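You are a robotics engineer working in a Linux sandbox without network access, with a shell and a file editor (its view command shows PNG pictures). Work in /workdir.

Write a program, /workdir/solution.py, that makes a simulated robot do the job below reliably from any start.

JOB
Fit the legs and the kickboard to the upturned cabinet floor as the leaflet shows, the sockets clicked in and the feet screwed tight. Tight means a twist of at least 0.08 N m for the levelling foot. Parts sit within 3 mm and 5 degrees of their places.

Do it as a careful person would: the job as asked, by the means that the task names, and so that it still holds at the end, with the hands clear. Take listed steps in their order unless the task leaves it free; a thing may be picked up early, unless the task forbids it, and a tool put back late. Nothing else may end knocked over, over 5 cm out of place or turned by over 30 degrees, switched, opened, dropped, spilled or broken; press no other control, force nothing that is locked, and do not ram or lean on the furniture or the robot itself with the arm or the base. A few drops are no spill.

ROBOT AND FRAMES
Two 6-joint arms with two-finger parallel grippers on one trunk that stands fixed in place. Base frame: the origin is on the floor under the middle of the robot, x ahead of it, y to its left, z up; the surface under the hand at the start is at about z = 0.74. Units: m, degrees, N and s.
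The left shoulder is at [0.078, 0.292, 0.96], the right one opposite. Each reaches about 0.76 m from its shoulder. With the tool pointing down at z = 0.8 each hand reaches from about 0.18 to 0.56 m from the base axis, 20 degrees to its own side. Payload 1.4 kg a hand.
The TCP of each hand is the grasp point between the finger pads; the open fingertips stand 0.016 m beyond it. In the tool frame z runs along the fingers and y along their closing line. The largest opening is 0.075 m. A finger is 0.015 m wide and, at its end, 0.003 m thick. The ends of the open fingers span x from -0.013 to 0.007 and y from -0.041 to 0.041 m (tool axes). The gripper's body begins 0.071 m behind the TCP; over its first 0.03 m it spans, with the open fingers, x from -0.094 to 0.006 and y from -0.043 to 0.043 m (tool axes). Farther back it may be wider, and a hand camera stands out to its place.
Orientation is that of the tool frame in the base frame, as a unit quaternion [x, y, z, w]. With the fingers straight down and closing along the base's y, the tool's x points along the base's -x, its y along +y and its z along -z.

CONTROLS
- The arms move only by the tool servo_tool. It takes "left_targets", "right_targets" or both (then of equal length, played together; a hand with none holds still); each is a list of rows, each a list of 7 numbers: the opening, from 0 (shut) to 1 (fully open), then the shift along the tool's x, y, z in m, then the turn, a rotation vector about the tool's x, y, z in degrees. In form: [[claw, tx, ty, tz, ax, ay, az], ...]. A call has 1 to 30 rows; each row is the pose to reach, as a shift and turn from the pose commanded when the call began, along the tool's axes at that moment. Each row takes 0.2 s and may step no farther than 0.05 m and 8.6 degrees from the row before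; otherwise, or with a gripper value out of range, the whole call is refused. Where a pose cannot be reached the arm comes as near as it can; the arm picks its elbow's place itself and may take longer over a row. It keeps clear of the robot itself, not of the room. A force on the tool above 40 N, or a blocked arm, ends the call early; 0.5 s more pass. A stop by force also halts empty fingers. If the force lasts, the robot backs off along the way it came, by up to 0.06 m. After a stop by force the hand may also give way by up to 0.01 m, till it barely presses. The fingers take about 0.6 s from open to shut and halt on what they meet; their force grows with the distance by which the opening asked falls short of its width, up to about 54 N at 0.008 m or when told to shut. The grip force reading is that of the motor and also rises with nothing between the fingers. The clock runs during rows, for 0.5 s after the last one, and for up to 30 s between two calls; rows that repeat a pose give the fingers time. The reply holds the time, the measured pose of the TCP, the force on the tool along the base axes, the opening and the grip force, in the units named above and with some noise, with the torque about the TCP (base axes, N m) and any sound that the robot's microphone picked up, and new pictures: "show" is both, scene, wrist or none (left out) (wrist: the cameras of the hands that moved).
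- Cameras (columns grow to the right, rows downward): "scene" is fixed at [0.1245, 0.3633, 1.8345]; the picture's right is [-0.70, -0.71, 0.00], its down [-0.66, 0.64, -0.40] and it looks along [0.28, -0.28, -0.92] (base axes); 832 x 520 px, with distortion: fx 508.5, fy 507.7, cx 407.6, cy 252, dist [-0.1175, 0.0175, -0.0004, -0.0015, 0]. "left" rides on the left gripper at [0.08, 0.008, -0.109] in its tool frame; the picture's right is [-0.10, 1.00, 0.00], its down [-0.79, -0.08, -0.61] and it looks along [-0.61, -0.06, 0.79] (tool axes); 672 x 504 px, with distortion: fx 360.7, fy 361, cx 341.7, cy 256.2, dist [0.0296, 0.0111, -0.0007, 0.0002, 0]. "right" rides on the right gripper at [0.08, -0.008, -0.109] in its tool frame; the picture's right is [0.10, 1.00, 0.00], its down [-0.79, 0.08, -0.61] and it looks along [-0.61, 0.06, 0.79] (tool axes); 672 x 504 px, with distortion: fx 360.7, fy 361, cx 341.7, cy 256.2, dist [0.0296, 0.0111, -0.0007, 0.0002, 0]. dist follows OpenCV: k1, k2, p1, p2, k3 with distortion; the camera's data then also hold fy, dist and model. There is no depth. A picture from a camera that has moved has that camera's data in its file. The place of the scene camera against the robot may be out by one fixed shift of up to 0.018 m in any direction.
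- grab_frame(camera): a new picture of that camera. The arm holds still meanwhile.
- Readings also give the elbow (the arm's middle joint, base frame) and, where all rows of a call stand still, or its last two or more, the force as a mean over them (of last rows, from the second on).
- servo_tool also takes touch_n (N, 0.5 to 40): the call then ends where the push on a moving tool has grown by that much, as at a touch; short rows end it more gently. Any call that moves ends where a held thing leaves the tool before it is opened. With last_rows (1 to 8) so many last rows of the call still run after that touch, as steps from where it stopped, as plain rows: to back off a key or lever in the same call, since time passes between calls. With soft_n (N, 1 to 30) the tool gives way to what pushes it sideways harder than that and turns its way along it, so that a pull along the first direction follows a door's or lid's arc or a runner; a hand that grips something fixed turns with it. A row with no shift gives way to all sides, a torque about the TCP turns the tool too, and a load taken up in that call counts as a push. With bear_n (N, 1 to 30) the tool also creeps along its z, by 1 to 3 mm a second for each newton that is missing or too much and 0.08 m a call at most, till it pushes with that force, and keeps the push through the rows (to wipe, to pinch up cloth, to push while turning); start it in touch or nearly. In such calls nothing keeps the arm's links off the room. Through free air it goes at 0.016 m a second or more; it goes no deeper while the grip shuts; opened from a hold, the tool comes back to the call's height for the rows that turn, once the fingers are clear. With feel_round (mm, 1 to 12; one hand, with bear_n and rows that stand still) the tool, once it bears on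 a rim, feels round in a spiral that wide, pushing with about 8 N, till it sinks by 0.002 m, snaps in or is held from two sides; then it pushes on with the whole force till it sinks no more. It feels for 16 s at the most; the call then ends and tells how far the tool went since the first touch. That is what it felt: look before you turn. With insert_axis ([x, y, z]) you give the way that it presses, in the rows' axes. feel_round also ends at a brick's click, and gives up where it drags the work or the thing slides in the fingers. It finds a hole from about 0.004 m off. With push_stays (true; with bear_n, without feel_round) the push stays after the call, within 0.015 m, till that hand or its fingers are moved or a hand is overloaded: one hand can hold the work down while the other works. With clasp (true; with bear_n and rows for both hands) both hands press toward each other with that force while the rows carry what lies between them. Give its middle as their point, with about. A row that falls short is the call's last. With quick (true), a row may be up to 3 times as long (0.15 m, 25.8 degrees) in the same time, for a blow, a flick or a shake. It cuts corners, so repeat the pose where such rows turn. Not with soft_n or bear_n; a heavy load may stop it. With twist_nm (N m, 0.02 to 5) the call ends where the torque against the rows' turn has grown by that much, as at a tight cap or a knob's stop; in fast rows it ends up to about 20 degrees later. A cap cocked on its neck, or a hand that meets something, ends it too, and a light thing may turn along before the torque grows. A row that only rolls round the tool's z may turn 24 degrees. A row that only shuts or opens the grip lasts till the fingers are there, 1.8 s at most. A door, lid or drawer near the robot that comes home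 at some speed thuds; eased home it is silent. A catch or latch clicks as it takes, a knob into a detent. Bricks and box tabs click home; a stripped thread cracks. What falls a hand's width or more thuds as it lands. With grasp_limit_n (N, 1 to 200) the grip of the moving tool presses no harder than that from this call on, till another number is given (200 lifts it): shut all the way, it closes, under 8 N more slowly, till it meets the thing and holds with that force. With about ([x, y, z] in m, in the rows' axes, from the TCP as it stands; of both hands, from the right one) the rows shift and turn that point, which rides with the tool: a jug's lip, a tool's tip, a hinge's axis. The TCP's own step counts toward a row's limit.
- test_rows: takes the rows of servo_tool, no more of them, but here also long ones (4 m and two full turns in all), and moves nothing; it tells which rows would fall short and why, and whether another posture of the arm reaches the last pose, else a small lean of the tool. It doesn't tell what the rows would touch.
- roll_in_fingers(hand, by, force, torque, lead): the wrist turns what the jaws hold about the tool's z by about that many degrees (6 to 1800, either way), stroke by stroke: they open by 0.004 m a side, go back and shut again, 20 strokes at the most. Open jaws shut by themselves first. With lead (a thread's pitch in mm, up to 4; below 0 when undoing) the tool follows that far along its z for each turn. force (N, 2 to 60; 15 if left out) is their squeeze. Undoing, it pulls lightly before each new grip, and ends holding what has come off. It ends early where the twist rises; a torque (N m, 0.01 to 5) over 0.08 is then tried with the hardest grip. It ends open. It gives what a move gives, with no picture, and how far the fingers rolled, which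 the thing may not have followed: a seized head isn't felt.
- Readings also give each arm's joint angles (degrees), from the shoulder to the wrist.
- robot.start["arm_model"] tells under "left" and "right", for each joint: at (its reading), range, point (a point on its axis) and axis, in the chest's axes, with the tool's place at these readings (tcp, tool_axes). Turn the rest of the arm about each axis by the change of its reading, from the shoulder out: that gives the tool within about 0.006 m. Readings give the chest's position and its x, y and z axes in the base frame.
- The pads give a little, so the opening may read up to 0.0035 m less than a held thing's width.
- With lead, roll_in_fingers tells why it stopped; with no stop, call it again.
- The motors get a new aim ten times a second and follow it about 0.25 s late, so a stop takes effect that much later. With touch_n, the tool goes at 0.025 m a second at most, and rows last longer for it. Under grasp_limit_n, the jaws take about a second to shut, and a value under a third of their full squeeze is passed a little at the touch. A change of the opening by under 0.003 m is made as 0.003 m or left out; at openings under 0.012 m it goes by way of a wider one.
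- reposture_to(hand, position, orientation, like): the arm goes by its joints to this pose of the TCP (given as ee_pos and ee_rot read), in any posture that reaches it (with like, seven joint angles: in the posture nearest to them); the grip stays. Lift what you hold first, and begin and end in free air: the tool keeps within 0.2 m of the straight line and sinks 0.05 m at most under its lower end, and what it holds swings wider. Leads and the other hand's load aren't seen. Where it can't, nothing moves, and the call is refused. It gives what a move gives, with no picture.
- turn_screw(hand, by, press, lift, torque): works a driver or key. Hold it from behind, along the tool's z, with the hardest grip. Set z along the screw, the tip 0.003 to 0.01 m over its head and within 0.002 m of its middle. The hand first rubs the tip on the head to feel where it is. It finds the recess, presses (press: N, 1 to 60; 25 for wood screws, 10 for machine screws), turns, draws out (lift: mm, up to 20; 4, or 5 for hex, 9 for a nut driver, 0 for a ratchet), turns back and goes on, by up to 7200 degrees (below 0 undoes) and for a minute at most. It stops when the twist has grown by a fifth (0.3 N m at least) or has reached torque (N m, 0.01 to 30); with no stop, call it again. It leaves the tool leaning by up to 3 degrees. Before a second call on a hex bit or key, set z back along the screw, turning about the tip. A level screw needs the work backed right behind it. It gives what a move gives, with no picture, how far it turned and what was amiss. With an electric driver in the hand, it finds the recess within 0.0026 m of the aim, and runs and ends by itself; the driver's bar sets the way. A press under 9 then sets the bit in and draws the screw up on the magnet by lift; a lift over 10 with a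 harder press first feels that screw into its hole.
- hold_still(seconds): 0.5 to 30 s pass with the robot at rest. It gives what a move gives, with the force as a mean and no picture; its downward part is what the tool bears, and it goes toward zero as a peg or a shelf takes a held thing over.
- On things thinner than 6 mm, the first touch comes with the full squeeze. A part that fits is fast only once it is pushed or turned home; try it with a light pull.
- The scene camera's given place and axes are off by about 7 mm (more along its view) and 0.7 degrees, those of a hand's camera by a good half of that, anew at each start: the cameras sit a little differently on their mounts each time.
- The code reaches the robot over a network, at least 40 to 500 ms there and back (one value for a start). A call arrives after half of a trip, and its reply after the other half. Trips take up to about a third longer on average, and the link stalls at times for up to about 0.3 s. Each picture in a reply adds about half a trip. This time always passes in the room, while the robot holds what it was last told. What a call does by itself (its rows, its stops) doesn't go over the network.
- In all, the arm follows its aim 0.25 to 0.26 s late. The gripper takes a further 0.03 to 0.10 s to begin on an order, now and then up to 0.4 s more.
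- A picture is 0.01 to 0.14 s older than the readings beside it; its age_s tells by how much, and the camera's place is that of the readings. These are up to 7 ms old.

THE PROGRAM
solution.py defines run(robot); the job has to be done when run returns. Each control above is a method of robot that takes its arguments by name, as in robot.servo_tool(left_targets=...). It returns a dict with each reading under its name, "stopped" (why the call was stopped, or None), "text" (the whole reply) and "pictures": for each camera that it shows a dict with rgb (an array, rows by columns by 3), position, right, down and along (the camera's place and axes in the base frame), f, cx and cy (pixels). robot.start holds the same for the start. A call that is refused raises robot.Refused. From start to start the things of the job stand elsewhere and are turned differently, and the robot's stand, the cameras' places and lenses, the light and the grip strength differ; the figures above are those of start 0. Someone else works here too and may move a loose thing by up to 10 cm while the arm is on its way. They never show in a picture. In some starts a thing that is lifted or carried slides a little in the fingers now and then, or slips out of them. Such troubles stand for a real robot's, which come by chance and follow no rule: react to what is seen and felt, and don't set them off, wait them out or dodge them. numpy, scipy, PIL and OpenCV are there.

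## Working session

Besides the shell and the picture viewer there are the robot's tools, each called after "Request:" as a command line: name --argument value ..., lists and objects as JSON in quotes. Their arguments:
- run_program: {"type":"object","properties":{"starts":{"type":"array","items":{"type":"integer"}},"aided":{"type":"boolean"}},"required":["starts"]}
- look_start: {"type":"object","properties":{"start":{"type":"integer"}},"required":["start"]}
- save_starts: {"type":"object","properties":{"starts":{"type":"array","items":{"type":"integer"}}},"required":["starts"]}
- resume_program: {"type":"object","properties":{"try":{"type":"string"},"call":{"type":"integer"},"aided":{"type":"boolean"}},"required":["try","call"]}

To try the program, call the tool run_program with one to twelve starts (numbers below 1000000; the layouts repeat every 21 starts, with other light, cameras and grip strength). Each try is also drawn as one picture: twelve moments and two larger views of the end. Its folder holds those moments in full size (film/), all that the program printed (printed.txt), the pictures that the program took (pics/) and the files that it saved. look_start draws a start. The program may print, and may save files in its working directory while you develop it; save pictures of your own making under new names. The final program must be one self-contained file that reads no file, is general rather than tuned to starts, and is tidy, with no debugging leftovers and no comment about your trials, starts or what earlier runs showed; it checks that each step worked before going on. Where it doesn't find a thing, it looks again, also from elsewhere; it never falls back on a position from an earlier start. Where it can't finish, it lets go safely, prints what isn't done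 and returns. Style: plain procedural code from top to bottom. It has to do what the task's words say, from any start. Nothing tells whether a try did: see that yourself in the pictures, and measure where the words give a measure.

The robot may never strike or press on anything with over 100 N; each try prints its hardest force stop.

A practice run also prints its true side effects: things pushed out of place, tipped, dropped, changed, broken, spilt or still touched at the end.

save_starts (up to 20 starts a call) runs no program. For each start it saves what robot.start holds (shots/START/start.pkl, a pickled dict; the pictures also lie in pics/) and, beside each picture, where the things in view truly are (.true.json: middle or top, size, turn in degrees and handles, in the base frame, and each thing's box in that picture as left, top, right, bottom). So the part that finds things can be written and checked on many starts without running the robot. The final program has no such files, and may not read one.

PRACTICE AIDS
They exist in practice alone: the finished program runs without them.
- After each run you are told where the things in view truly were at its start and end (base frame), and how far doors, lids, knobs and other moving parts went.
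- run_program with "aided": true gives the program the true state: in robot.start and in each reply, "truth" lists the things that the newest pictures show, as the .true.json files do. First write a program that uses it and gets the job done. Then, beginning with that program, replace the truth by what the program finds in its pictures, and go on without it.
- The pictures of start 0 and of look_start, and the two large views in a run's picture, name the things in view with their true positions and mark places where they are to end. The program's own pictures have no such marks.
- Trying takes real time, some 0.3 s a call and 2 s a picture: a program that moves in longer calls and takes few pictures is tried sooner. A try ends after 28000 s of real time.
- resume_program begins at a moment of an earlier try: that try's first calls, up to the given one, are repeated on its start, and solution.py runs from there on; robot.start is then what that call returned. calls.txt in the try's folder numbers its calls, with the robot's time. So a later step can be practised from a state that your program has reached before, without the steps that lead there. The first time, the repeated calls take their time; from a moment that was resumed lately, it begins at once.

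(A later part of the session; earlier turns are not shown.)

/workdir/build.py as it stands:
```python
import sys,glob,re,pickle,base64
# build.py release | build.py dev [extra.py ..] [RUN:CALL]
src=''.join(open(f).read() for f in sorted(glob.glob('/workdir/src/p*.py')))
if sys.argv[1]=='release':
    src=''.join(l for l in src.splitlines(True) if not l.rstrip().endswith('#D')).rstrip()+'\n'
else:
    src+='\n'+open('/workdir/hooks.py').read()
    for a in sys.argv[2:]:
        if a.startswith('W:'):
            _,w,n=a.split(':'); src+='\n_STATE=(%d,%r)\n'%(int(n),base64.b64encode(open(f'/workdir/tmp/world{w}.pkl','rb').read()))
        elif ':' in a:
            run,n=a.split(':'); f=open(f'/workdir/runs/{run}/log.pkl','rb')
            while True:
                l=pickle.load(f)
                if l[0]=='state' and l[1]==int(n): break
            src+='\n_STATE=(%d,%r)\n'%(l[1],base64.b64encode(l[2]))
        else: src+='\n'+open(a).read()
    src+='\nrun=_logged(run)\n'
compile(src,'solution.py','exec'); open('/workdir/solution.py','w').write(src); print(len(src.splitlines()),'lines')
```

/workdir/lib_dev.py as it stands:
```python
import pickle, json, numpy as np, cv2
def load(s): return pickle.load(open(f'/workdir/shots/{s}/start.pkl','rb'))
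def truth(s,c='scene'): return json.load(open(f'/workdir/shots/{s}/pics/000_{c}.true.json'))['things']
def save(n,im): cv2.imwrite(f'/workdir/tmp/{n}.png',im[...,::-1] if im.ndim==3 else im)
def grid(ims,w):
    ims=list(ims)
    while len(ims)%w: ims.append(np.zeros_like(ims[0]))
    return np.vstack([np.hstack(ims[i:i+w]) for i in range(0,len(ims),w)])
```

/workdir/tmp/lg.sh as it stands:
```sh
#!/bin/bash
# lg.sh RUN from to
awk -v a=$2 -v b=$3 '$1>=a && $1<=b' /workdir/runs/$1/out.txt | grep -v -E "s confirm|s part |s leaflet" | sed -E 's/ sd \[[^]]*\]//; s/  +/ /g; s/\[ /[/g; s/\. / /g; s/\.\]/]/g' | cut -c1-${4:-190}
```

```bash
cd /workdir && export OMP_NUM_THREADS=1 OPENBLAS_NUM_THREADS=1; python3 build.py dev && timeout 500 python3 fake.py 0 2>&1 | tail -5; grep -E "PLAN|TROUB|poised|at grasp|Trace|Error" tmp/fake0/out.txt | head -14 | cut -c1-150
```

```text
2733 lines
Trouble: a foot isn't where it was.
Trouble: a foot isn't where it was.
Trouble: a foot isn't where it was.
Trouble: a foot isn't where it was.
Not done: 3 x foot not fitted, 1 x board not fitted, a foot not tight.
54 174s PLAN socket [450. 464. 759.] tilt 0 left seat 2 slant 10 pad [ 0.  0. 28.] [-23.  44.  90.  35.  88. -10.]
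59 184s poised 24 l tcp [444.  462.7 798. ] err [-0.6 -0.2 -1.4 -0.1  0.2  0. ] lag [ 0.4  1.3  1.1 -1.   1.   0.7] F [0 0 0] T [0, 0, 0] o 66 0
60 186s at grasp l tcp [446.3 463.7 775.3] err [-0.5  0.3 -0.1 -0.   0.1  0. ] lag [ 0.3  1.3  1.1 -1.1  0.5  0.4] F [0 0 0] T [0, 0, 0] o 66 0
72 211s PLAN socket [280. 446. 759.] tilt 0 left seat 3 slant 10 pad [ 0.  0. 28.] [-34.  17. 136.  17.  92.  12.]
75 219s poised 24 l tcp [277.  442.8 801.1] err [ 0.7  0.4  1.7  0.2 -0.3  0. ] lag [ 0.4  1.3  1.1 -1.1  1.   0.7] F [0 0 0] T [0, 0, 0] o 66 0
76 221s at grasp l tcp [278.5 443.6 776.2] err [ 0.7 -0.3  0.6  0.1 -0.1 -0. ] lag [ 0.1  1.4  1.  -1.   0.5  0.2] F [0 0 0] T [0, 0, 0] o 66 0
90 250s PLAN socket [348. 311. 759.] tilt 0 left seat 0 slant 10 pad [ 0.  0. 28.] [ -2.  21. 130.  19.  91.   5.]
93 258s poised 24 l tcp [343.2 310.8 801.2] err [ 0.7  0.1  1.7  0.  -0.3 -0. ] lag [ 0.4  1.3  1.1 -1.1  0.9  0.7] F [0 0 0] T [0, 0, 0] o 66 0
94 261s at grasp l tcp [344.9 310.7 776.3] err [ 0.4 -0.2  0.6  0.  -0.1 -0. ] lag [ 0.2  1.3  1.1 -1.1  0.5  0.3] F [0 0 0] T [0, 0, 0] o 66 0
107 288s PLAN socket [214. 349. 759.] tilt 0 left seat 1 slant 5 pad [ 0.  0. 27.] [-10.  12. 147.  26.  92. -23.]
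110 297s poised 24 l tcp [214.4 349.5 800.2] err [ 0.6  0.   0.7  0.1 -0.3  0. ] lag [ 0.4  1.3  1.  -1.   0.9  0.7] F [0 0 0] T [0, 0, 0] o 66 0
111 299s at grasp l tcp [212.9 349.8 775.9] err [ 0.2  0.1  0.3  0.  -0.1  0. ] lag [-0.4  1.4  1.  -1.   0.5 -0.7] F [0 0 0] T [0, 0, 0] o 66 0
126 335s PLAN leg [508. 283. 787.] tilt 0 left seat 2 slant 10 pad [ 0.  0. 60.] [  3.  46.  78.  47.  85. -28.]
130 347s poised 48 l tcp [500.5 287.6 854.2] err [-0.5  0.  -1.5  0.   0.3  0. ] lag [ 0.4  1.4  1.  -1.   0.9  0.7] F [0 0 0] T [0, 0, 0] o 52 0
```

Request:
run_program --starts '[4,5,6,8,10,11,13,14,15,16,17,20]' --aided true

```text
start 4: the program ran to its end; ended at 2130 s after 776 calls; force stops 0; side effects: none; picture: runs/033_start4/film.png
truly, at the start (base frame, m): cabinet floor middle [0.434, 0.091, 0.748], turned 91.0 degrees; cabinet leg middle [0.278, 0.305, 0.787], turned 10.0 degrees; cabinet leg middle [0.603, 0.293, 0.787], turned -38.0 degrees; cabinet leg middle [0.668, 0.393, 0.787], turned 42.0 degrees; cabinet leg middle [0.666, 0.293, 0.787], turned 130.0 degrees; plinth clip middle [0.422, -0.186, 0.748], turned -126.0 degrees; plinth clip middle [0.663, -0.277, 0.748], turned 136.0 degrees; green kickboard middle [0.609, 0.08, 0.803], turned -90.0 degrees; leg socket middle [0.35, 0.33, 0.759], turned -86.0 degrees; levelling foot middle [0.506, -0.339, 0.772], turned 84.0 degrees; leg socket middle [0.333, 0.551, 0.759], turned -167.0 degrees; levelling foot middle [0.298, -0.229, 0.772], turned -67.0 degrees; leg socket middle [0.459, 0.321, 0.759], turned -106.0 degrees; levelling foot middle [0.432, -0.342, 0.772], turned -95.0 degrees; leg socket middle [0.371, 0.417, 0.759], turned -83.0 degrees; levelling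 foot middle [0.687, -0.131, 0.772], turned 95.0 degrees
truly, at the end (base frame, m): cabinet floor middle [0.433, 0.091, 0.748], turned 91.0 degrees; cabinet leg middle [0.38, 0.205, 0.809], turned 1.0 degrees; cabinet leg middle [0.51, -0.023, 0.809], turned -1.0 degrees; cabinet leg middle [0.507, 0.207, 0.808], turned 87.0 degrees; cabinet leg middle [0.383, -0.025, 0.809], turned 1.0 degrees; plinth clip middle [0.37, 0.206, 0.792], turned 90.0 degrees; green kickboard middle [0.339, 0.091, 0.813], turned 91.0 degrees; leg socket middle [0.38, 0.205, 0.765], turned -89.0 degrees; levelling foot middle [0.51, -0.022, 0.858], turned 58.0 degrees; levelling foot middle [0.507, 0.207, 0.858], turned 56.0 degrees; leg socket middle [0.51, -0.023, 0.765], turned -89.0 degrees; levelling foot middle [0.383, -0.025, 0.858], turned -60.0 degrees; leg socket middle [0.507, 0.207, 0.765], turned -89.0 degrees; levelling foot middle [0.38, 0.205, 0.858], turned 121.0 degrees
Trouble: the fingers missed the clip.
All parts are fitted.

start 5: the program ran to its end; ended at 2125 s after 813 calls; force stops 0; side effects: none; picture: runs/033_start5/film.png
truly, at the start (base frame, m): cabinet floor middle [0.38, 0.08, 0.748], turned -90.0 degrees; cabinet leg middle [0.227, 0.299, 0.787], turned 87.0 degrees; cabinet leg middle [0.457, 0.307, 0.787], turned -163.0 degrees; cabinet leg middle [0.504, 0.542, 0.787], turned 63.0 degrees; cabinet leg middle [0.702, 0.244, 0.787], turned 108.0 degrees; plinth clip middle [0.278, -0.213, 0.748], turned -9.0 degrees; plinth clip middle [0.344, -0.297, 0.748], turned -79.0 degrees; green kickboard middle [0.559, 0.08, 0.803], turned -90.0 degrees; leg socket middle [0.374, 0.362, 0.759], turned -30.0 degrees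; levelling foot middle [0.411, -0.129, 0.772], turned 126.0 degrees; leg socket middle [0.282, 0.411, 0.759], turned -81.0 degrees; levelling foot middle [0.603, -0.189, 0.764], turned -86.0 degrees; leg socket middle [0.368, 0.491, 0.759], turned -73.0 degrees; levelling foot middle [0.451, -0.342, 0.772], turned 23.0 degrees; leg socket middle [0.496, 0.415, 0.759], turned 15.0 degrees; levelling foot middle [0.646, 0.044, 0.772], turned -24.0 degrees
truly, at the end (base frame, m): cabinet floor middle [0.381, 0.08, 0.748], turned -90.0 degrees; cabinet leg middle [0.306, -0.036, 0.809], turned -3.0 degrees; cabinet leg middle [0.305, 0.194, 0.809], turned 178.0 degrees; cabinet leg middle [0.432, -0.035, 0.808], turned 0.0 degrees; cabinet leg middle [0.432, 0.195, 0.809], turned -180.0 degrees; plinth clip middle [0.442, 0.195, 0.792], turned -91.0 degrees; plinth clip middle [0.442, -0.035, 0.792], turned -91.0 degrees; green kickboard middle [0.473, 0.079, 0.814], turned -90.0 degrees; leg socket middle [0.305, 0.195, 0.765], turned -90.0 degrees; levelling foot middle [0.432, -0.035, 0.858], turned -180.0 degrees; leg socket middle [0.306, -0.035, 0.765], turned -180.0 degrees; levelling foot middle [0.305, 0.193, 0.858], turned -64.0 degrees; leg socket middle [0.433, -0.035, 0.765], turned -180.0 degrees; levelling foot middle [0.306, -0.036, 0.858], turned 147.0 degrees; leg socket middle [0.432, 0.195, 0.765], turned 0.0 degrees; levelling foot middle [0.432, 0.195, 0.858], turned 30.0 degrees
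Trouble: a foot isn't where it was.
Trouble: the board hasn't stayed in its place.
All parts are fitted.

start 6: the program ran to its end; ended at 1841 s after 692 calls; force stops 0; side effects: none; picture: runs/033_start6/film.png
truly, at the start (base frame, m): cabinet floor middle [0.425, 0.086, 0.748], turned -82.0 degrees; cabinet leg middle [0.804, 0.383, 0.787], turned -41.0 degrees; cabinet leg middle [0.453, 0.37, 0.787], turned 90.0 degrees; cabinet leg middle [0.668, 0.366, 0.787], turned -158.0 degrees; cabinet leg middle [0.451, 0.517, 0.787], turned 54.0 degrees; plinth clip middle [0.641, -0.255, 0.748], turned 131.0 degrees; plinth clip middle [0.483, -0.348, 0.748], turned -19.0 degrees; green kickboard middle [0.609, 0.13, 0.803], turned -90.0 degrees; leg socket middle [0.366, 0.323, 0.759], turned 166.0 degrees; levelling foot middle [0.423, -0.098, 0.772], turned 17.0 degrees; leg socket middle [0.375, 0.432, 0.759], turned 143.0 degrees; levelling foot middle [0.378, -0.215, 0.772], turned -106.0 degrees; leg socket middle [0.523, 0.355, 0.759], turned 167.0 degrees; levelling foot middle [0.642, -0.091, 0.772], turned -119.0 degrees; leg socket middle [0.544, 0.558, 0.759], turned 175.0 degrees; levelling foot middle [0.39, -0.3, 0.772], turned -84.0 degrees
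truly, at the end (base frame, m): cabinet floor middle [0.425, 0.086, 0.748], turned -82.0 degrees; cabinet leg middle [0.461, 0.207, 0.809], turned 8.0 degrees; cabinet leg middle [0.366, -0.039, 0.809], turned 5.0 degrees; cabinet leg middle [0.492, -0.021, 0.808], turned -173.0 degrees; cabinet leg middle [0.335, 0.189, 0.809], turned 6.0 degrees; plinth clip middle [0.47, 0.208, 0.792], turned -85.0 degrees; plinth clip middle [0.501, -0.02, 0.792], turned -84.0 degrees; green kickboard middle [0.517, 0.096, 0.813], turned -82.0 degrees; leg socket middle [0.335, 0.19, 0.765], turned 98.0 degrees; levelling foot middle [0.461, 0.207, 0.858], turned 39.0 degrees; leg socket middle [0.461, 0.207, 0.765], turned 98.0 degrees; levelling foot middle [0.491, -0.021, 0.858], turned -174.0 degrees; leg socket middle [0.366, -0.038, 0.765], turned 98.0 degrees; levelling foot middle [0.335, 0.189, 0.858], turned -151.0 degrees; leg socket middle [0.492, -0.021, 0.765], turned 98.0 degrees; levelling foot middle [0.366, -0.039, 0.858], turned -55.0 degrees
Trouble: the socket hasn't stayed in its place.
All parts are fitted.

start 8: the program ran to its end; ended at 1980 s after 713 calls; force stops 0; side effects: none; picture: runs/033_start8/film.png
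truly, at the start (base frame, m): cabinet floor middle [0.345, 0.077, 0.748], turned -88.0 degrees; cabinet leg middle [0.484, 0.297, 0.787], turned 169.0 degrees; cabinet leg middle [0.347, 0.344, 0.787], turned 43.0 degrees; cabinet leg middle [0.664, 0.364, 0.787], turned 77.0 degrees; cabinet leg middle [0.348, 0.543, 0.787], turned -16.0 degrees; plinth clip middle [0.258, -0.197, 0.748], turned -16.0 degrees; plinth clip middle [0.574, -0.173, 0.748], turned -150.0 degrees; green kickboard middle [0.509, 0.08, 0.803], turned -90.0 degrees; leg socket middle [0.268, 0.316, 0.759], turned 5.0 degrees; levelling foot middle [0.43, -0.115, 0.766], turned 44.0 degrees; leg socket middle [0.266, 0.472, 0.759], turned -176.0 degrees; levelling foot middle [0.341, -0.37, 0.772], turned 104.0 degrees; leg socket middle [0.637, 0.21, 0.759], turned 56.0 degrees; levelling foot middle [0.405, -0.27, 0.784], turned -90.0 degrees; leg socket middle [0.479, 0.384, 0.759], turned 176.0 degrees; levelling foot middle [0.454, -0.362, 0.772], turned 4.0 degrees
truly, at the end (base frame, m): cabinet floor middle [0.346, 0.077, 0.748], turned -88.0 degrees; cabinet leg middle [0.275, -0.04, 0.809], turned 0.0 degrees; cabinet leg middle [0.401, -0.036, 0.808], turned 2.0 degrees; cabinet leg middle [0.394, 0.194, 0.809], turned 2.0 degrees; cabinet leg middle [0.266, 0.189, 0.809], turned -88.0 degrees; plinth clip middle [0.403, 0.195, 0.792], turned -85.0 degrees; plinth clip middle [0.411, -0.035, 0.792], turned -85.0 degrees; green kickboard middle [0.439, 0.083, 0.814], turned -88.0 degrees; leg socket middle [0.394, 0.194, 0.765], turned 92.0 degrees; levelling foot middle [0.394, 0.194, 0.858], turned -147.0 degrees; leg socket middle [0.401, -0.036, 0.765], turned -178.0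 degrees; levelling foot middle [0.266, 0.189, 0.858], turned -117.0 degrees; leg socket middle [0.267, 0.189, 0.765], turned 2.0 degrees; levelling foot middle [0.401, -0.036, 0.858], turned -58.0 degrees; leg socket middle [0.274, -0.04, 0.765], turned 92.0 degrees; levelling foot middle [0.276, -0.039, 0.858], turned 59.0 degrees
Trouble: a socket isn't where it was.
Trouble: a foot isn't where it was.
All parts are fitted.

start 10: the program ran to its end; ended at 2103 s after 742 calls; force stops 0; side effects: none; picture: runs/033_start10/film.png
truly, at the start (base frame, m): cabinet floor middle [0.385, 0.131, 0.748], turned -94.0 degrees; cabinet leg middle [0.525, 0.431, 0.787], turned 41.0 degrees; cabinet leg middle [0.302, 0.55, 0.787], turned 81.0 degrees; cabinet leg middle [0.638, 0.191, 0.787], turned -149.0 degrees; cabinet leg middle [0.641, 0.4, 0.787], turned -72.0 degrees; plinth clip middle [0.317, -0.194, 0.748], turned 7.0 degrees; plinth clip middle [0.511, -0.299, 0.748], turned 74.0 degrees; green kickboard middle [0.559, 0.13, 0.803], turned -90.0 degrees; leg socket middle [0.295, 0.404, 0.759], turned 83.0 degrees; levelling foot middle [0.375, -0.312, 0.772], turned -27.0 degrees; leg socket middle [0.417, 0.545, 0.759], turned 122.0 degrees; levelling foot middle [0.616, -0.21, 0.772], turned -90.0 degrees; leg socket middle [0.428, 0.394, 0.759], turned -172.0 degrees; levelling foot middle [0.242, -0.138, 0.772], turned -71.0 degrees; leg socket middle [0.634, 0.539, 0.759], turned 168.0 degrees; levelling foot middle [0.404, -0.06, 0.772], turned -1.0 degrees
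truly, at the end (base frame, m): cabinet floor middle [0.384, 0.131, 0.748], turned -94.0 degrees; cabinet leg middle [0.319, 0.251, 0.809], turned -7.0 degrees; cabinet leg middle [0.427, 0.013, 0.808], turned -4.0 degrees; cabinet leg middle [0.3, 0.022, 0.809], turned 86.0 degrees; cabinet leg middle [0.444, 0.241, 0.809], turned -4.0 degrees; plinth clip middle [0.437, 0.011, 0.792], turned -96.0 degrees; plinth clip middle [0.454, 0.24, 0.792], turned -95.0 degrees; green kickboard middle [0.477, 0.122, 0.814], turned -94.0 degrees; leg socket middle [0.301, 0.022, 0.765], turned -4.0 degrees; levelling foot middle [0.3, 0.022, 0.858], turned 26.0 degrees; leg socket middle [0.445, 0.242, 0.765], turned 86.0 degrees; levelling foot middle [0.427, 0.013, 0.858], turned -65.0 degrees; leg socket middle [0.318, 0.251, 0.765], turned 176.0 degrees; levelling foot middle [0.319, 0.251, 0.858], turned -66.0 degrees; leg socket middle [0.427, 0.012, 0.765], turned 176.0 degrees; levelling foot middle [0.445, 0.241, 0.858], turned 54.0 degrees
Trouble: a socket isn't where it was.
Trouble: a clip isn't where it was.
Trouble: a clip isn't where it was.
All parts are fitted.

start 11: the program ran to its end; ended at 5237 s after 1318 calls; force stops 0; side effects: none; picture: runs/033_start11/film.png
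truly, at the start (base frame, m): cabinet floor middle [0.339, -0.006, 0.748], turned -88.0 degrees; cabinet leg middle [0.59, 0.279, 0.787], turned -59.0 degrees; cabinet leg middle [0.432, 0.317, 0.787], turned 66.0 degrees; cabinet leg middle [0.333, 0.432, 0.787], turned 78.0 degrees; cabinet leg middle [0.585, 0.064, 0.787], turned -92.0 degrees; plinth clip middle [0.271, -0.256, 0.748], turned -80.0 degrees; plinth clip middle [0.23, -0.349, 0.748], turned -92.0 degrees; green kickboard middle [0.509, 0.03, 0.803], turned -90.0 degrees; leg socket middle [0.292, 0.323, 0.759], turned -129.0 degrees; levelling foot middle [0.211, -0.085, 0.772], turned -124.0 degrees; leg socket middle [0.432, 0.417, 0.759], turned 121.0 degrees; levelling foot middle [0.308, -0.395, 0.772], turned -17.0 degrees; leg socket middle [0.576, 0.386, 0.759], turned 74.0 degrees; levelling foot middle [0.388, -0.406, 0.772], turned -8.0 degrees; leg socket middle [0.224, 0.471, 0.759], turned -31.0 degrees; levelling foot middle [0.58, -0.29, 0.772], turned 157.0 degrees
truly, at the end (base frame, m): cabinet floor middle [0.34, -0.005, 0.748], turned -87.0 degrees; cabinet leg middle [0.386, 0.112, 0.808], turned -87.0 degrees; cabinet leg middle [0.27, -0.124, 0.809], turned 3.0 degrees; cabinet leg middle [0.259, 0.106, 0.809], turned 2.0 degrees; cabinet leg middle [0.341, -0.057, 0.774], turned -104.0 degrees; plinth clip middle [0.453, -0.128, 0.766], turned -98.0 degrees; plinth clip middle [0.395, 0.115, 0.792], turned -73.0 degrees; green kickboard middle [0.382, 0.349, 0.797], turned -58.0 degrees; leg socket middle [0.27, -0.124, 0.765], turned 93.0 degrees; levelling foot middle [0.211, -0.085, 0.772], turned -124.0 degrees; leg socket middle [0.386, 0.112, 0.765], turned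 93.0 degrees; levelling foot middle [0.313, -0.041, 0.788], turned 62.0 degrees; leg socket middle [0.397, -0.118, 0.765], turned 3.0 degrees; levelling foot middle [0.388, -0.406, 0.772], turned -8.0 degrees; leg socket middle [0.26, 0.106, 0.765], turned -87.0 degrees; levelling foot middle [0.328, -0.116, 0.781], turned 167.0 degrees
Trouble: a clip isn't where it was.
Trouble: the foot doesn't go into its place.
Trouble: a leg isn't to be found.
Trouble: a leg isn't where it was.
Trouble: a leg isn't where it was.
Trouble: a leg isn't where it was.
Trouble: the leg isn't in the fingers as it was.
Trouble: the right arm was stopped: stopped in row 16 (right hand): the held thing left the tool; the commanded pose is now the measured one.
Trouble: the fingers missed the leg.
Trouble: no hand can take a leg to its place.
Trouble: no hand can take a leg to its place.
Trouble: no hand can take a leg to its place.
Trouble: a leg isn't where it was.
Not done: 1 x leg not fitted, 1 x clip not fitted, 4 x foot not fitted, 1 x board not fitted.

start 13: the program ran to its end; ended at 2419 s after 795 calls; force stops 0; side effects: none; picture: runs/033_start13/film.png
truly, at the start (base frame, m): cabinet floor middle [0.431, 0.104, 0.748], turned -88.0 degrees; cabinet leg middle [0.666, 0.1, 0.787], turned -125.0 degrees; cabinet leg middle [0.74, 0.328, 0.787], turned -61.0 degrees; cabinet leg middle [0.467, 0.335, 0.787], turned 159.0 degrees; cabinet leg middle [0.617, 0.509, 0.787], turned -12.0 degrees; plinth clip middle [0.461, -0.373, 0.748], turned 170.0 degrees; plinth clip middle [0.556, -0.34, 0.748], turned 120.0 degrees; green kickboard middle [0.609, 0.08, 0.803], turned -90.0 degrees; leg socket middle [0.386, 0.558, 0.759], turned -145.0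 degrees; levelling foot middle [0.64, -0.338, 0.772], turned -71.0 degrees; leg socket middle [0.336, 0.421, 0.759], turned -71.0 degrees; levelling foot middle [0.664, -0.207, 0.772], turned 153.0 degrees; leg socket middle [0.588, 0.368, 0.759], turned -126.0 degrees; levelling foot middle [0.316, -0.336, 0.772], turned -9.0 degrees; leg socket middle [0.497, 0.505, 0.759], turned 98.0 degrees; levelling foot middle [0.371, -0.162, 0.772], turned 115.0 degrees
truly, at the end (base frame, m): cabinet floor middle [0.43, 0.103, 0.748], turned -87.0 degrees; cabinet leg middle [0.487, -0.009, 0.808], turned -177.0 degrees; cabinet leg middle [0.35, 0.215, 0.809], turned 3.0 degrees; cabinet leg middle [0.477, 0.221, 0.809], turned -177.0 degrees; cabinet leg middle [0.361, -0.015, 0.808], turned -179.0 degrees; plinth clip middle [0.497, -0.009, 0.792], turned -88.0 degrees; plinth clip middle [0.486, 0.221, 0.792], turned -87.0 degrees; green kickboard middle [0.523, 0.108, 0.813], turned -88.0 degrees; leg socket middle [0.477, 0.221, 0.765], turned -177.0 degrees; leg socket middle [0.35, 0.215, 0.765], turned -87.0 degrees; levelling foot middle [0.35, 0.214, 0.858], turned 179.0 degrees; leg socket middle [0.488, -0.009, 0.765], turned -177.0 degrees; levelling foot middle [0.361, -0.015, 0.858], turned 31.0 degrees; leg socket middle [0.361, -0.015, 0.765], turned 3.0 degrees; levelling foot middle [0.476, 0.221, 0.858], turned 93.0 degrees
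Trouble: a leg isn't to be found.
All parts are fitted.

start 14: the program ran to its end; ended at 2090 s after 793 calls; force stops 0; side effects: none; picture: runs/033_start14/film.png
truly, at the start (base frame, m): cabinet floor middle [0.364, -0.006, 0.748], turned -91.0 degrees; cabinet leg middle [0.678, 0.014, 0.787], turned -8.0 degrees; cabinet leg middle [0.608, 0.257, 0.787], turned 70.0 degrees; cabinet leg middle [0.744, 0.248, 0.787], turned 60.0 degrees; cabinet leg middle [0.461, 0.363, 0.787], turned 105.0 degrees; plinth clip middle [0.283, -0.434, 0.748], turned 10.0 degrees; plinth clip middle [0.514, -0.414, 0.748], turned 115.0 degrees; green kickboard middle [0.559, 0.03, 0.803], turned -90.0 degrees; leg socket middle [0.294, 0.355, 0.759], turned 52.0 degrees; levelling foot middle [0.277, -0.288, 0.772], turned 49.0 degrees; leg socket middle [0.605, 0.441, 0.759], turned -88.0 degrees; levelling foot middle [0.365, -0.402, 0.772], turned -39.0 degrees; leg socket middle [0.429, 0.257, 0.759], turned -1.0 degrees; levelling foot middle [0.625, -0.227, 0.772], turned 173.0 degrees; leg socket middle [0.391, 0.478, 0.759], turned -126.0 degrees; levelling foot middle [0.63, -0.112, 0.772], turned 125.0 degrees
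truly, at the end (base frame, m): cabinet floor middle [0.364, -0.006, 0.748], turned -90.0 degrees; cabinet leg middle [0.415, -0.122, 0.808], turned -92.0 degrees; cabinet leg middle [0.288, -0.121, 0.808], turned -92.0 degrees; cabinet leg middle [0.29, 0.109, 0.808], turned 87.0 degrees; cabinet leg middle [0.416, 0.109, 0.809], turned 90.0 degrees; plinth clip middle [0.425, -0.121, 0.792], turned -90.0 degrees; plinth clip middle [0.426, 0.109, 0.792], turned -90.0 degrees; green kickboard middle [0.457, -0.006, 0.814], turned -90.0 degrees; leg socket middle [0.288, -0.121, 0.765], turned -90.0 degrees; levelling foot middle [0.288, -0.121, 0.858], turned 88.0 degrees; leg socket middle [0.415, -0.122, 0.765], turned 180.0 degrees; levelling foot middle [0.415, -0.122, 0.858], turned -2.0 degrees; leg socket middle [0.417, 0.108, 0.765], turned 0.0 degrees; levelling foot middle [0.416, 0.109, 0.858], turned -150.0 degrees; leg socket middle [0.29, 0.109, 0.765], turned 180.0 degrees
All parts are fitted.

start 15: the program did not end by itself; ended at 175 s after 54 calls; force stops 0; side effects: none; picture: runs/033_start15/film.png
truly, at the start (base frame, m): cabinet floor middle [0.38, -0.02, 0.748], turned -90.0 degrees; cabinet leg middle [0.629, -0.021, 0.787], turned 70.0 degrees; cabinet leg middle [0.592, 0.344, 0.787], turned -159.0 degrees; cabinet leg middle [0.256, 0.42, 0.787], turned -42.0 degrees; cabinet leg middle [0.491, 0.209, 0.787], turned 106.0 degrees; plinth clip middle [0.268, -0.256, 0.748], turned -116.0 degrees; plinth clip middle [0.352, -0.273, 0.748], turned 69.0 degrees; green kickboard middle [0.559, -0.02, 0.803], turned -90.0 degrees; leg socket middle [0.414, 0.445, 0.759], turned 65.0 degrees; levelling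 foot middle [0.627, -0.398, 0.772], turned -70.0 degrees; leg socket middle [0.398, 0.263, 0.759], turned -90.0 degrees; levelling foot middle [0.6, -0.31, 0.759], turned 74.0 degrees; leg socket middle [0.31, 0.275, 0.759], turned 160.0 degrees; levelling foot middle [0.456, -0.234, 0.772], turned -94.0 degrees; leg socket middle [0.631, 0.197, 0.759], turned 47.0 degrees; levelling foot middle [0.345, -0.465, 0.772], turned -97.0 degrees
truly, at the end (base frame, m): cabinet floor middle [0.38, -0.02, 0.748], turned -90.0 degrees; cabinet leg middle [0.629, -0.021, 0.787], turned 70.0 degrees; cabinet leg middle [0.592, 0.344, 0.787], turned -159.0 degrees; cabinet leg middle [0.256, 0.42, 0.787], turned -42.0 degrees; cabinet leg middle [0.491, 0.209, 0.787], turned 106.0 degrees; plinth clip middle [0.268, -0.256, 0.748], turned -116.0 degrees; plinth clip middle [0.352, -0.273, 0.748], turned 69.0 degrees; green kickboard middle [0.559, -0.02, 0.803], turned -90.0 degrees; levelling foot middle [0.627, -0.398, 0.772], turned -70.0 degrees; leg socket middle [0.398, 0.263, 0.759], turned -90.0 degrees; levelling foot middle [0.6, -0.31, 0.759], turned 74.0 degrees; leg socket middle [0.31, 0.275, 0.759], turned 160.0 degrees; levelling foot middle [0.456, -0.234, 0.772], turned -94.0 degrees; leg socket middle [0.631, 0.197, 0.759], turned 47.0 degrees; levelling foot middle [0.345, -0.465, 0.772], turned -97.0 degrees

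start 16: the program ran to its end; ended at 1940 s after 712 calls; force stops 0; side effects: none; picture: runs/033_start16/film.png
truly, at the start (base frame, m): cabinet floor middle [0.372, 0.029, 0.748], turned -93.0 degrees; cabinet leg middle [0.261, 0.441, 0.787], turned -60.0 degrees; cabinet leg middle [0.388, 0.28, 0.787], turned -168.0 degrees; cabinet leg middle [0.748, 0.339, 0.787], turned 169.0 degrees; cabinet leg middle [0.708, 0.163, 0.787], turned 15.0 degrees; plinth clip middle [0.61, -0.401, 0.748], turned 93.0 degrees; plinth clip middle [0.375, -0.243, 0.748], turned -145.0 degrees; green kickboard middle [0.559, 0.03, 0.803], turned -90.0 degrees; leg socket middle [0.513, 0.265, 0.759], turned 177.0 degrees; levelling foot middle [0.254, -0.199, 0.772], turned -145.0 degrees; leg socket middle [0.485, 0.385, 0.759], turned -17.0 degrees; levelling foot middle [0.597, -0.229, 0.772], turned -141.0 degrees; leg socket middle [0.387, 0.393, 0.759], turned -147.0 degrees; levelling foot middle [0.267, -0.36, 0.772], turned 142.0 degrees; leg socket middle [0.632, 0.411, 0.759], turned -85.0 degrees; levelling foot middle [0.464, -0.422, 0.772], turned -68.0 degrees
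truly, at the end (base frame, m): cabinet floor middle [0.372, 0.03, 0.748], turned -93.0 degrees; cabinet leg middle [0.429, 0.142, 0.809], turned -94.0 degrees; cabinet leg middle [0.418, -0.088, 0.808], turned 87.0 degrees; cabinet leg middle [0.29, -0.082, 0.809], turned -94.0 degrees; plinth clip middle [0.439, 0.141, 0.792], turned -95.0 degrees; plinth clip middle [0.427, -0.089, 0.792], turned -95.0 degrees; green kickboard middle [0.465, 0.023, 0.814], turned -93.0 degrees; leg socket middle [0.303, 0.148, 0.765], turned 87.0 degrees; levelling foot middle [0.43, 0.142, 0.858], turned -123.0 degrees; leg socket middle [0.291, -0.082, 0.766], turned -93.0 degrees; levelling foot middle [0.303, 0.149, 0.858], turned -94.0 degrees; leg socket middle [0.429, 0.142, 0.765], turned 177.0 degrees; levelling foot middle [0.417, -0.088, 0.858], turned -153.0 degrees; leg socket middle [0.418, -0.088, 0.765], turned -93.0 degrees; levelling foot middle [0.29, -0.083, 0.859], turned -4.0 degrees
All parts are fitted.

start 17: the program did not end by itself; ended at 173 s after 55 calls; force stops 0; side effects: none; picture: runs/033_start17/film.png
truly, at the start (base frame, m): cabinet floor middle [0.439, -0.021, 0.748], turned -96.0 degrees; cabinet leg middle [0.447, 0.359, 0.787], turned -102.0 degrees; cabinet leg middle [0.452, 0.219, 0.787], turned 2.0 degrees; cabinet leg middle [0.569, 0.35, 0.787], turned 27.0 degrees; cabinet leg middle [0.426, 0.44, 0.787], turned 0.0 degrees; plinth clip middle [0.398, -0.341, 0.748], turned -68.0 degrees; plinth clip middle [0.317, -0.292, 0.748], turned 172.0 degrees; green kickboard middle [0.609, -0.02, 0.803], turned -90.0 degrees; leg socket middle [0.529, 0.266, 0.759], turned 54.0 degrees; levelling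 foot middle [0.457, -0.259, 0.783], turned -41.0 degrees; leg socket middle [0.811, 0.247, 0.759], turned -73.0 degrees; levelling foot middle [0.665, -0.316, 0.772], turned -29.0 degrees; leg socket middle [0.327, 0.284, 0.759], turned -138.0 degrees; levelling foot middle [0.372, -0.448, 0.772], turned 4.0 degrees; leg socket middle [0.7, 0.145, 0.759], turned -77.0 degrees; levelling foot middle [0.476, -0.454, 0.772], turned 130.0 degrees
truly, at the end (base frame, m): cabinet floor middle [0.439, -0.021, 0.748], turned -96.0 degrees; cabinet leg middle [0.447, 0.359, 0.787], turned -102.0 degrees; cabinet leg middle [0.452, 0.219, 0.787], turned 2.0 degrees; cabinet leg middle [0.569, 0.35, 0.787], turned 27.0 degrees; cabinet leg middle [0.426, 0.44, 0.787], turned 0.0 degrees; plinth clip middle [0.398, -0.341, 0.748], turned -68.0 degrees; plinth clip middle [0.317, -0.292, 0.748], turned 172.0 degrees; green kickboard middle [0.609, -0.02, 0.803], turned -90.0 degrees; leg socket middle [0.529, 0.266, 0.759], turned 54.0 degrees; levelling foot middle [0.457, -0.259, 0.783], turned -41.0 degrees; leg socket middle [0.811, 0.247, 0.759], turned -73.0 degrees; levelling foot middle [0.665, -0.316, 0.772], turned -29.0 degrees; leg socket middle [0.327, 0.284, 0.759], turned -138.0 degrees; levelling foot middle [0.372, -0.448, 0.772], turned 4.0 degrees; leg socket middle [0.7, 0.145, 0.759], turned -77.0 degrees; levelling foot middle [0.476, -0.454, 0.772], turned 130.0 degrees

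start 20: the program did not end by itself; ended at 188 s after 56 calls; force stops 0; side effects: none; picture: runs/033_start20/film.png
truly, at the start (base frame, m): cabinet floor middle [0.432, 0.029, 0.748], turned 84.0 degrees; cabinet leg middle [0.774, 0.143, 0.787], turned 12.0 degrees; cabinet leg middle [0.303, 0.263, 0.787], turned 150.0 degrees; cabinet leg middle [0.477, 0.442, 0.787], turned 78.0 degrees; cabinet leg middle [0.512, 0.324, 0.787], turned 157.0 degrees; plinth clip middle [0.376, -0.392, 0.748], turned 12.0 degrees; plinth clip middle [0.303, -0.244, 0.748], turned 136.0 degrees; green kickboard middle [0.609, 0.03, 0.803], turned -90.0 degrees; leg socket middle [0.631, 0.29, 0.759], turned -149.0 degrees; levelling foot middle [0.669, -0.189, 0.772], turned 64.0 degrees; leg socket middle [0.656, 0.437, 0.759], turned -11.0 degrees; levelling foot middle [0.518, -0.404, 0.772], turned -167.0 degrees; leg socket middle [0.735, 0.06, 0.759], turned -32.0 degrees; levelling foot middle [0.688, -0.313, 0.772], turned 89.0 degrees; leg socket middle [0.37, 0.365, 0.759], turned -51.0 degrees; levelling foot middle [0.415, -0.243, 0.772], turned 142.0 degrees
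truly, at the end (base frame, m): cabinet floor middle [0.432, 0.029, 0.748], turned 84.0 degrees; cabinet leg middle [0.774, 0.143, 0.787], turned 12.0 degrees; cabinet leg middle [0.303, 0.263, 0.787], turned 150.0 degrees; cabinet leg middle [0.477, 0.442, 0.787], turned 78.0 degrees; cabinet leg middle [0.512, 0.324, 0.787], turned 157.0 degrees; green kickboard middle [0.609, 0.03, 0.803], turned -90.0 degrees; leg socket middle [0.631, 0.29, 0.759], turned -149.0 degrees; levelling foot middle [0.669, -0.189, 0.772], turned 64.0 degrees; leg socket middle [0.656, 0.437, 0.759], turned -11.0 degrees; leg socket middle [0.735, 0.06, 0.759], turned -32.0 degrees; levelling foot middle [0.688, -0.313, 0.772], turned 89.0 degrees; leg socket middle [0.37, 0.365, 0.759], turned -51.0 degrees
```

```bash
cd /workdir; for s in 15 17 20; do echo == $s; ls runs/033_start$s; tail -c 600 runs/033_start$s/printed.txt; tail -4 runs/033_start$s/out.txt | cut -c1-200; tail -2 runs/033_start$s/calls.txt | cut -c1-200; done; free -m; cat /sys/fs/cgroup/memory.max /sys/fs/cgroup/memory.events 2>/dev/null
```

```text
== 15
calls.txt
film
film.png
fits
log.pkl
out.txt
pics
printed.txt
solution.py
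54 175s confirm block [ 494. -328.  761.] 0.09 0.98
54 175s confirm block [ 494. -328.  761.] 0.08 0.98
53 172.2 s servo_tool
54 175.2 s servo_tool
== 17
calls.txt
film
film.png
fits
log.pkl
out.txt
pics
printed.txt
solution.py
55 173s confirm block [ 532. -331.  761.] 0.12 0.87
55 173s confirm block [ 532. -331.  761.] 0.12 0.87
55 173s confirm board [602. -21. 802.] 0.14 0.78
55 173s confirm board [602. -22. 802.] 0.47 0.86
54 171.4 s servo_tool
55 173.4 s servo_tool
== 20
calls.txt
film
film.png
fits
log.pkl
out.txt
pics
printed.txt
solution.py
56 188s confirm block [ 531. -282.  761.] 0.21 1
56 188s confirm board [602.  29. 802.] 0.45 0.8
56 188s confirm board [601.  30. 802.] 0.66 0.85
56 188s leaflet 0.48 [ 0.83 -0.26] 88
55 183.8 s servo_tool
56 188.3 s servo_tool
               total        used        free      shared  buff/cache   available
Mem:            3984         363        3608          13         254        3621
Swap:              0           0           0
```

```bash
cd /workdir && python3 tmp/sm.py '033_start*' 2>&1 | cut -c1-170 | grep -E "start|TROUB|!!" | head -70; cat tmp/sm.py
```

```text
== 033_start4
275 719s clip(672,-256) r>N s32 p15 gra2 TROUBLE the fingers missed the clip
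== 033_start5
504 1299s foot(584,-207)t82 r>N s28 p52 gra1 TROUBLE a foot isn't where it was
714 1903s board(553,64) l>0 s18 p103 gra1 sli6 TROUBLE the board hasn't stayed in its place
== 033_start6
52 168s socket(531,570) l>3 s20 p29 gra1 hov1 lan1 snap TROUBLE the socket hasn't stayed in its place
== 033_start8
54 167s socket(470,385) l>3 s10 p28 TROUBLE a socket isn't where it was
389 1068s foot(422,-116)t54 r>N s51 p52 TROUBLE a foot isn't where it was
== 033_start10
53 181s socket(426,388) l>2 s10 p28 TROUBLE a socket isn't where it was
270 771s clip(510,-308) r>N s12 p16 gra1 TROUBLE a clip isn't where it was
315 903s clip(354,92) l>2 s12 p13 TROUBLE a clip isn't where it was
== 033_start11
277 794s clip(202,-353) r>N s12 p12 gra1 TROUBLE a clip isn't where it was
338 982s foot(564,-307) r>3 s10 p52 gra1 hov52 lan8 !stop:the arm was blocked !stop:the arm was blocked !stop:the arm was blocked TROUBLE the foot doesn't go into its pla
573 1664s TROUBLE a leg isn't to be found
656 2067s leg(386,-28)t85 r>3 s60 p61 TROUBLE a leg isn't where it was
718 2345s leg(387,-26)t84 r>3 s59 p61 TROUBLE a leg isn't where it was
788 2687s leg(387,-26)t83 r>3 s58 p61 TROUBLE a leg isn't where it was
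856 3053s leg(382,-18)t83 r>3 s45 p61 gra1 !stop:the force on the tool change TROUBLE the leg isn't in the fingers as it was
929 3375s leg(339,18)t84 r>N s14 p61 gra1 !stop:the held thing left the tool TROUBLE the right arm was stopped: stopped in row 16 (righ
1003 3731s leg(379,57)t92 l>N s26 p84 gra1 TROUBLE the fingers missed the leg
1076 4116s TROUBLE no hand can take a leg to its place
1142 4427s TROUBLE no hand can take a leg to its place
1201 4737s TROUBLE no hand can take a leg to its place
1312 5215s leg(421,-58) r>3 s10 p60 TROUBLE a leg isn't where it was
== 033_start13
257 839s TROUBLE a leg isn't to be found
== 033_start14
== 033_start15
== 033_start16
== 033_start17
== 033_start20
import sys,re,glob
# sm.py RUNPATTERN : one line a step
for d in sorted(sum([glob.glob('/workdir/runs/'+p) for p in sys.argv[1:]],[]),key=lambda s:(s.split('start')[0],int(s.split('start')[1]))):
    print('==',d.split('/')[-1]); seg=[]; segs=[]
    for l in open(d+'/out.txt'):
        if ' STATE' in l: segs.append(seg); seg=[]
        seg.append(l)
    segs.append(seg)
    for s in segs[1:]:
        t=''.join(s); n=s[0].split()[0]; o=[]
        m=re.search(r'PLAN (\w+) \[(.*?)\] tilt (\d+) (\w+) seat (\w+) slant (\d+) pad \[(.*?)\]',t)
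        if m: o.append('%s(%s)%s %s>%s s%s p%s'%(m[1],','.join(x.rstrip('.') for x in m[2].split()[:2]),'' if int(m[3])<10 else 't'+m[3],m[4][0],m[5][0],m[6],m[7].split()[-1].rstrip('.')))
        m=re.search(r'STROKE (\w+) (\d+) (\S+)',t)
        if m: o.append('screw %s n%s p%s strokes %d h %s'%(m[1][0],m[2],m[3],t.count(' turned '),','.join('%.0f'%float(x) for x in re.findall(r'foot height (\S+)',t))))
        for k in ('at grasp','hover','landed','pushed','sliding'):
            if ' '+k+' ' in t: o.append('%s%d'%(k.split()[-1][:3],t.count(' '+k+' ')))
        if 'snap' in t: o.append('snap')
        o+=['!'+x[:50] for x in re.findall(r"'heard': '((?!snap).*?)'",t)]
        o+=['!stop:'+x[:28] for x in re.findall(r"'stopped': .stopped in row \d+ \(\w+ hand\): (?!the twist|the torque)(.*?);",t)]
        o+=['TROUBLE '+x[:50] for x in re.findall(r'TROUBLE (.*)',t)]
        if 'Traceback' in t: o.append('CRASH '+t[t.index('Traceback'):][-200:])
        o+=re.findall(r'cpu \d+ s',t)
        print(n,s[0].split()[1],*o)
```

```bash
cd /workdir && bash tmp/lg.sh 033_start11 338 400 210 | grep -v -E "fit floor|s fit m" | head -60
```

```text
338 982s seated? clip [-0.7 -0.8 0.7 -0.3 0.5 -0 ] 0.14
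338 982s truth clip [0.396, 0.113, 0.792] [0.784, 0.8] yaw -87 tilt 0
338 982s STATE step
338 982s PLAN foot [564 -307 772] tilt 0 right seat 3 slant 10 pad [0 0 52] [-1 63 50 58 90 2]
342 1006s resync r [0.1 -2.6 1.4 -1.4 -1 0.6] [-0.1 0 0.3 -0.2 0.2 -0.1]
344 1011s poised 28 r tcp [558.2 -306.9 828.5] err [-0.1 -0.7 -0.1 0.1 0.3 0.1] lag [0.5 1.7 0.4 -0.8 1.2 1 ] F [-1.6 -0.9 2 ] T [0.07, 0.12, 0.08] o 75 0
345 1014s at grasp r tcp [561.6 -306.5 802.2] err [1.2 -0.1 2.1 -0.2 -0.2 -0 ] lag [0.4 1.8 0.8 -1 0.9 0.8] F [0.2 -0.5 2.3] T [0.01, 0.12, 0.06] o 75 0.1
346 1016s shut r tcp [561 -306.7 801.4] lag [0.3 0.9 -0.3 -0.2 0.6 0.5] F [-5 -0.5 1.3] T [0.11, -0.03, 0.07] o 53 60.2
350 1026s resync r [-0.3 0.7 1.6 -1.6 -1.2 -1.2] [0.1 -0 -0.1 0.1 0.2 0.1]
352 1030s hover foot 0 7.8 [2.7 -1.8 0 ]
354 1034s hover foot 1 7.83 [-2.4 -1.7 0 ]
356 1038s hover foot 2 7.35 [-0.4 -0.1 0 ]
357 1040s dropped err -0.3 0.3 -4.1 -0.3 2.2 0.2 lag 0.2 1.2 0 -0.4 0.6 0.5 F -1 -1 0 T 0.01 0.06 0.07
358 1042s lower 22 0 err -4.8 -1.9 14.9 -0.8 1.3 0.2 lag 0.4 0.2 0.5 -1.7 0.9 1 F 3 0 1 T 0.02 0.15 0.08
358 1042s landed 0 err -4.5 -2.3 -16.5 -0.6 1.6 0.4 lag 0.4 0.2 0.5 -1.7 0.9 1 F 3 0 1 T 0.02 0.15 0.08
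360 1047s hover foot 0 6.81 [-0.5 1.3 0 ]
361 1049s dropped err 0.9 2.4 5.5 -0.3 0 0.2 lag 0.3 2.6 0.3 -0.7 0.6 0.7 F -5 -4 5 T 0.02 0.04 0.04
362 1051s dropped err 0.9 2.5 5.3 -0.4 0 0.2 lag 0.2 3 0.3 -0.7 1 0.7 F -6 -3 8 T 0.1 0.09 0.07
363 1052s dropped err 0.5 3 4.8 -0.4 0.1 0.3 lag 0.1 3.5 0.8 -0.6 0.6 0.7 F -5 -2 9 T 0.03 0.08 0.05
364 1055s lower 22 0 err 1 1.5 35 0.6 -0.5 -0.3 lag -0.3 2.2 2.3 -3.1 -0.6 -0.7 F 1 1 12 T -0.14 0.22 -0.08
364 1055s landed 1 err 0.8 1.8 6.1 0.6 -0.6 -0.2 lag -0.3 2.2 2.3 -3.1 -0.6 -0.7 F 1 1 12 T -0.14 0.22 -0.08
366 1060s hover foot 0 5.65 [-1.2 -1.7 0 ]
368 1064s hover foot 1 5.82 [-1.6 -1.4 0 ]
370 1068s hover foot 2 6.16 [-2.3 -1.3 0 ]
372 1072s hover foot 3 6.09 [-2.4 -1.2 0 ]
374 1076s hover foot 4 6.23 [-2.2 -1.2 0 ]
376 1080s hover foot 0 7 [2.6 3.7 0 ]
378 1084s hover foot 1 6.68 [2.4 3.2 0 ]
380 1088s hover foot 2 6.56 [2 3.1 0 ]
382 1091s hover foot 3 6.53 [2 3.3 0 ]
384 1095s hover foot 4 6.73 [1.2 2.8 0 ]
389 1106s hover foot 0 6.71 [3.7 -0.9 0 ]
391 1111s hover foot 1 6.53 [3.4 -0.9 0 ]
393 1115s hover foot 2 6.86 [-0.9 -0.2 0 ]
394 1117s dropped err 0.5 0.9 5.4 -0.2 0.6 0.1 lag -0.2 2.9 0.2 -1.1 0.8 0.6 F -7 -3 6 T -0.01 -0.01 0.05
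395 1119s dropped err 0.6 1 5.1 -0.2 0.7 0.1 lag -0.2 3.3 0.2 -1 0.8 0.6 F -5 -2 8 T -0.03 0.01 0.05
396 1121s dropped err 1.1 1.3 5 -0.3 0.9 0 lag -0.1 3.4 0.8 -1.3 0.8 0.6 F -6 -2 8 T -0.05 -0.02 0.02
397 1123s lower 22 0 err 0.7 0.6 35.1 0.2 -0.3 -0 lag -0.2 2.1 2.8 -4 1.2 0.5 F 2 2 14 T -0.12 0.09 0.1
397 1123s landed 0 err 1 0.4 6.4 0.2 -0.4 -0 lag -0.2 2.1 2.8 -4 1.2 0.5 F 2 2 14 T -0.12 0.09 0.1
399 1128s hover foot 0 6.16 [0.4 -1.9 0 ]
400 1130s dropped err 1.6 -1 5.6 0.1 -0.1 0 lag 0.3 3.1 0.2 -1.2 0.7 0.6 F -4 -3 6 T -0.02 0.04 0.06
```

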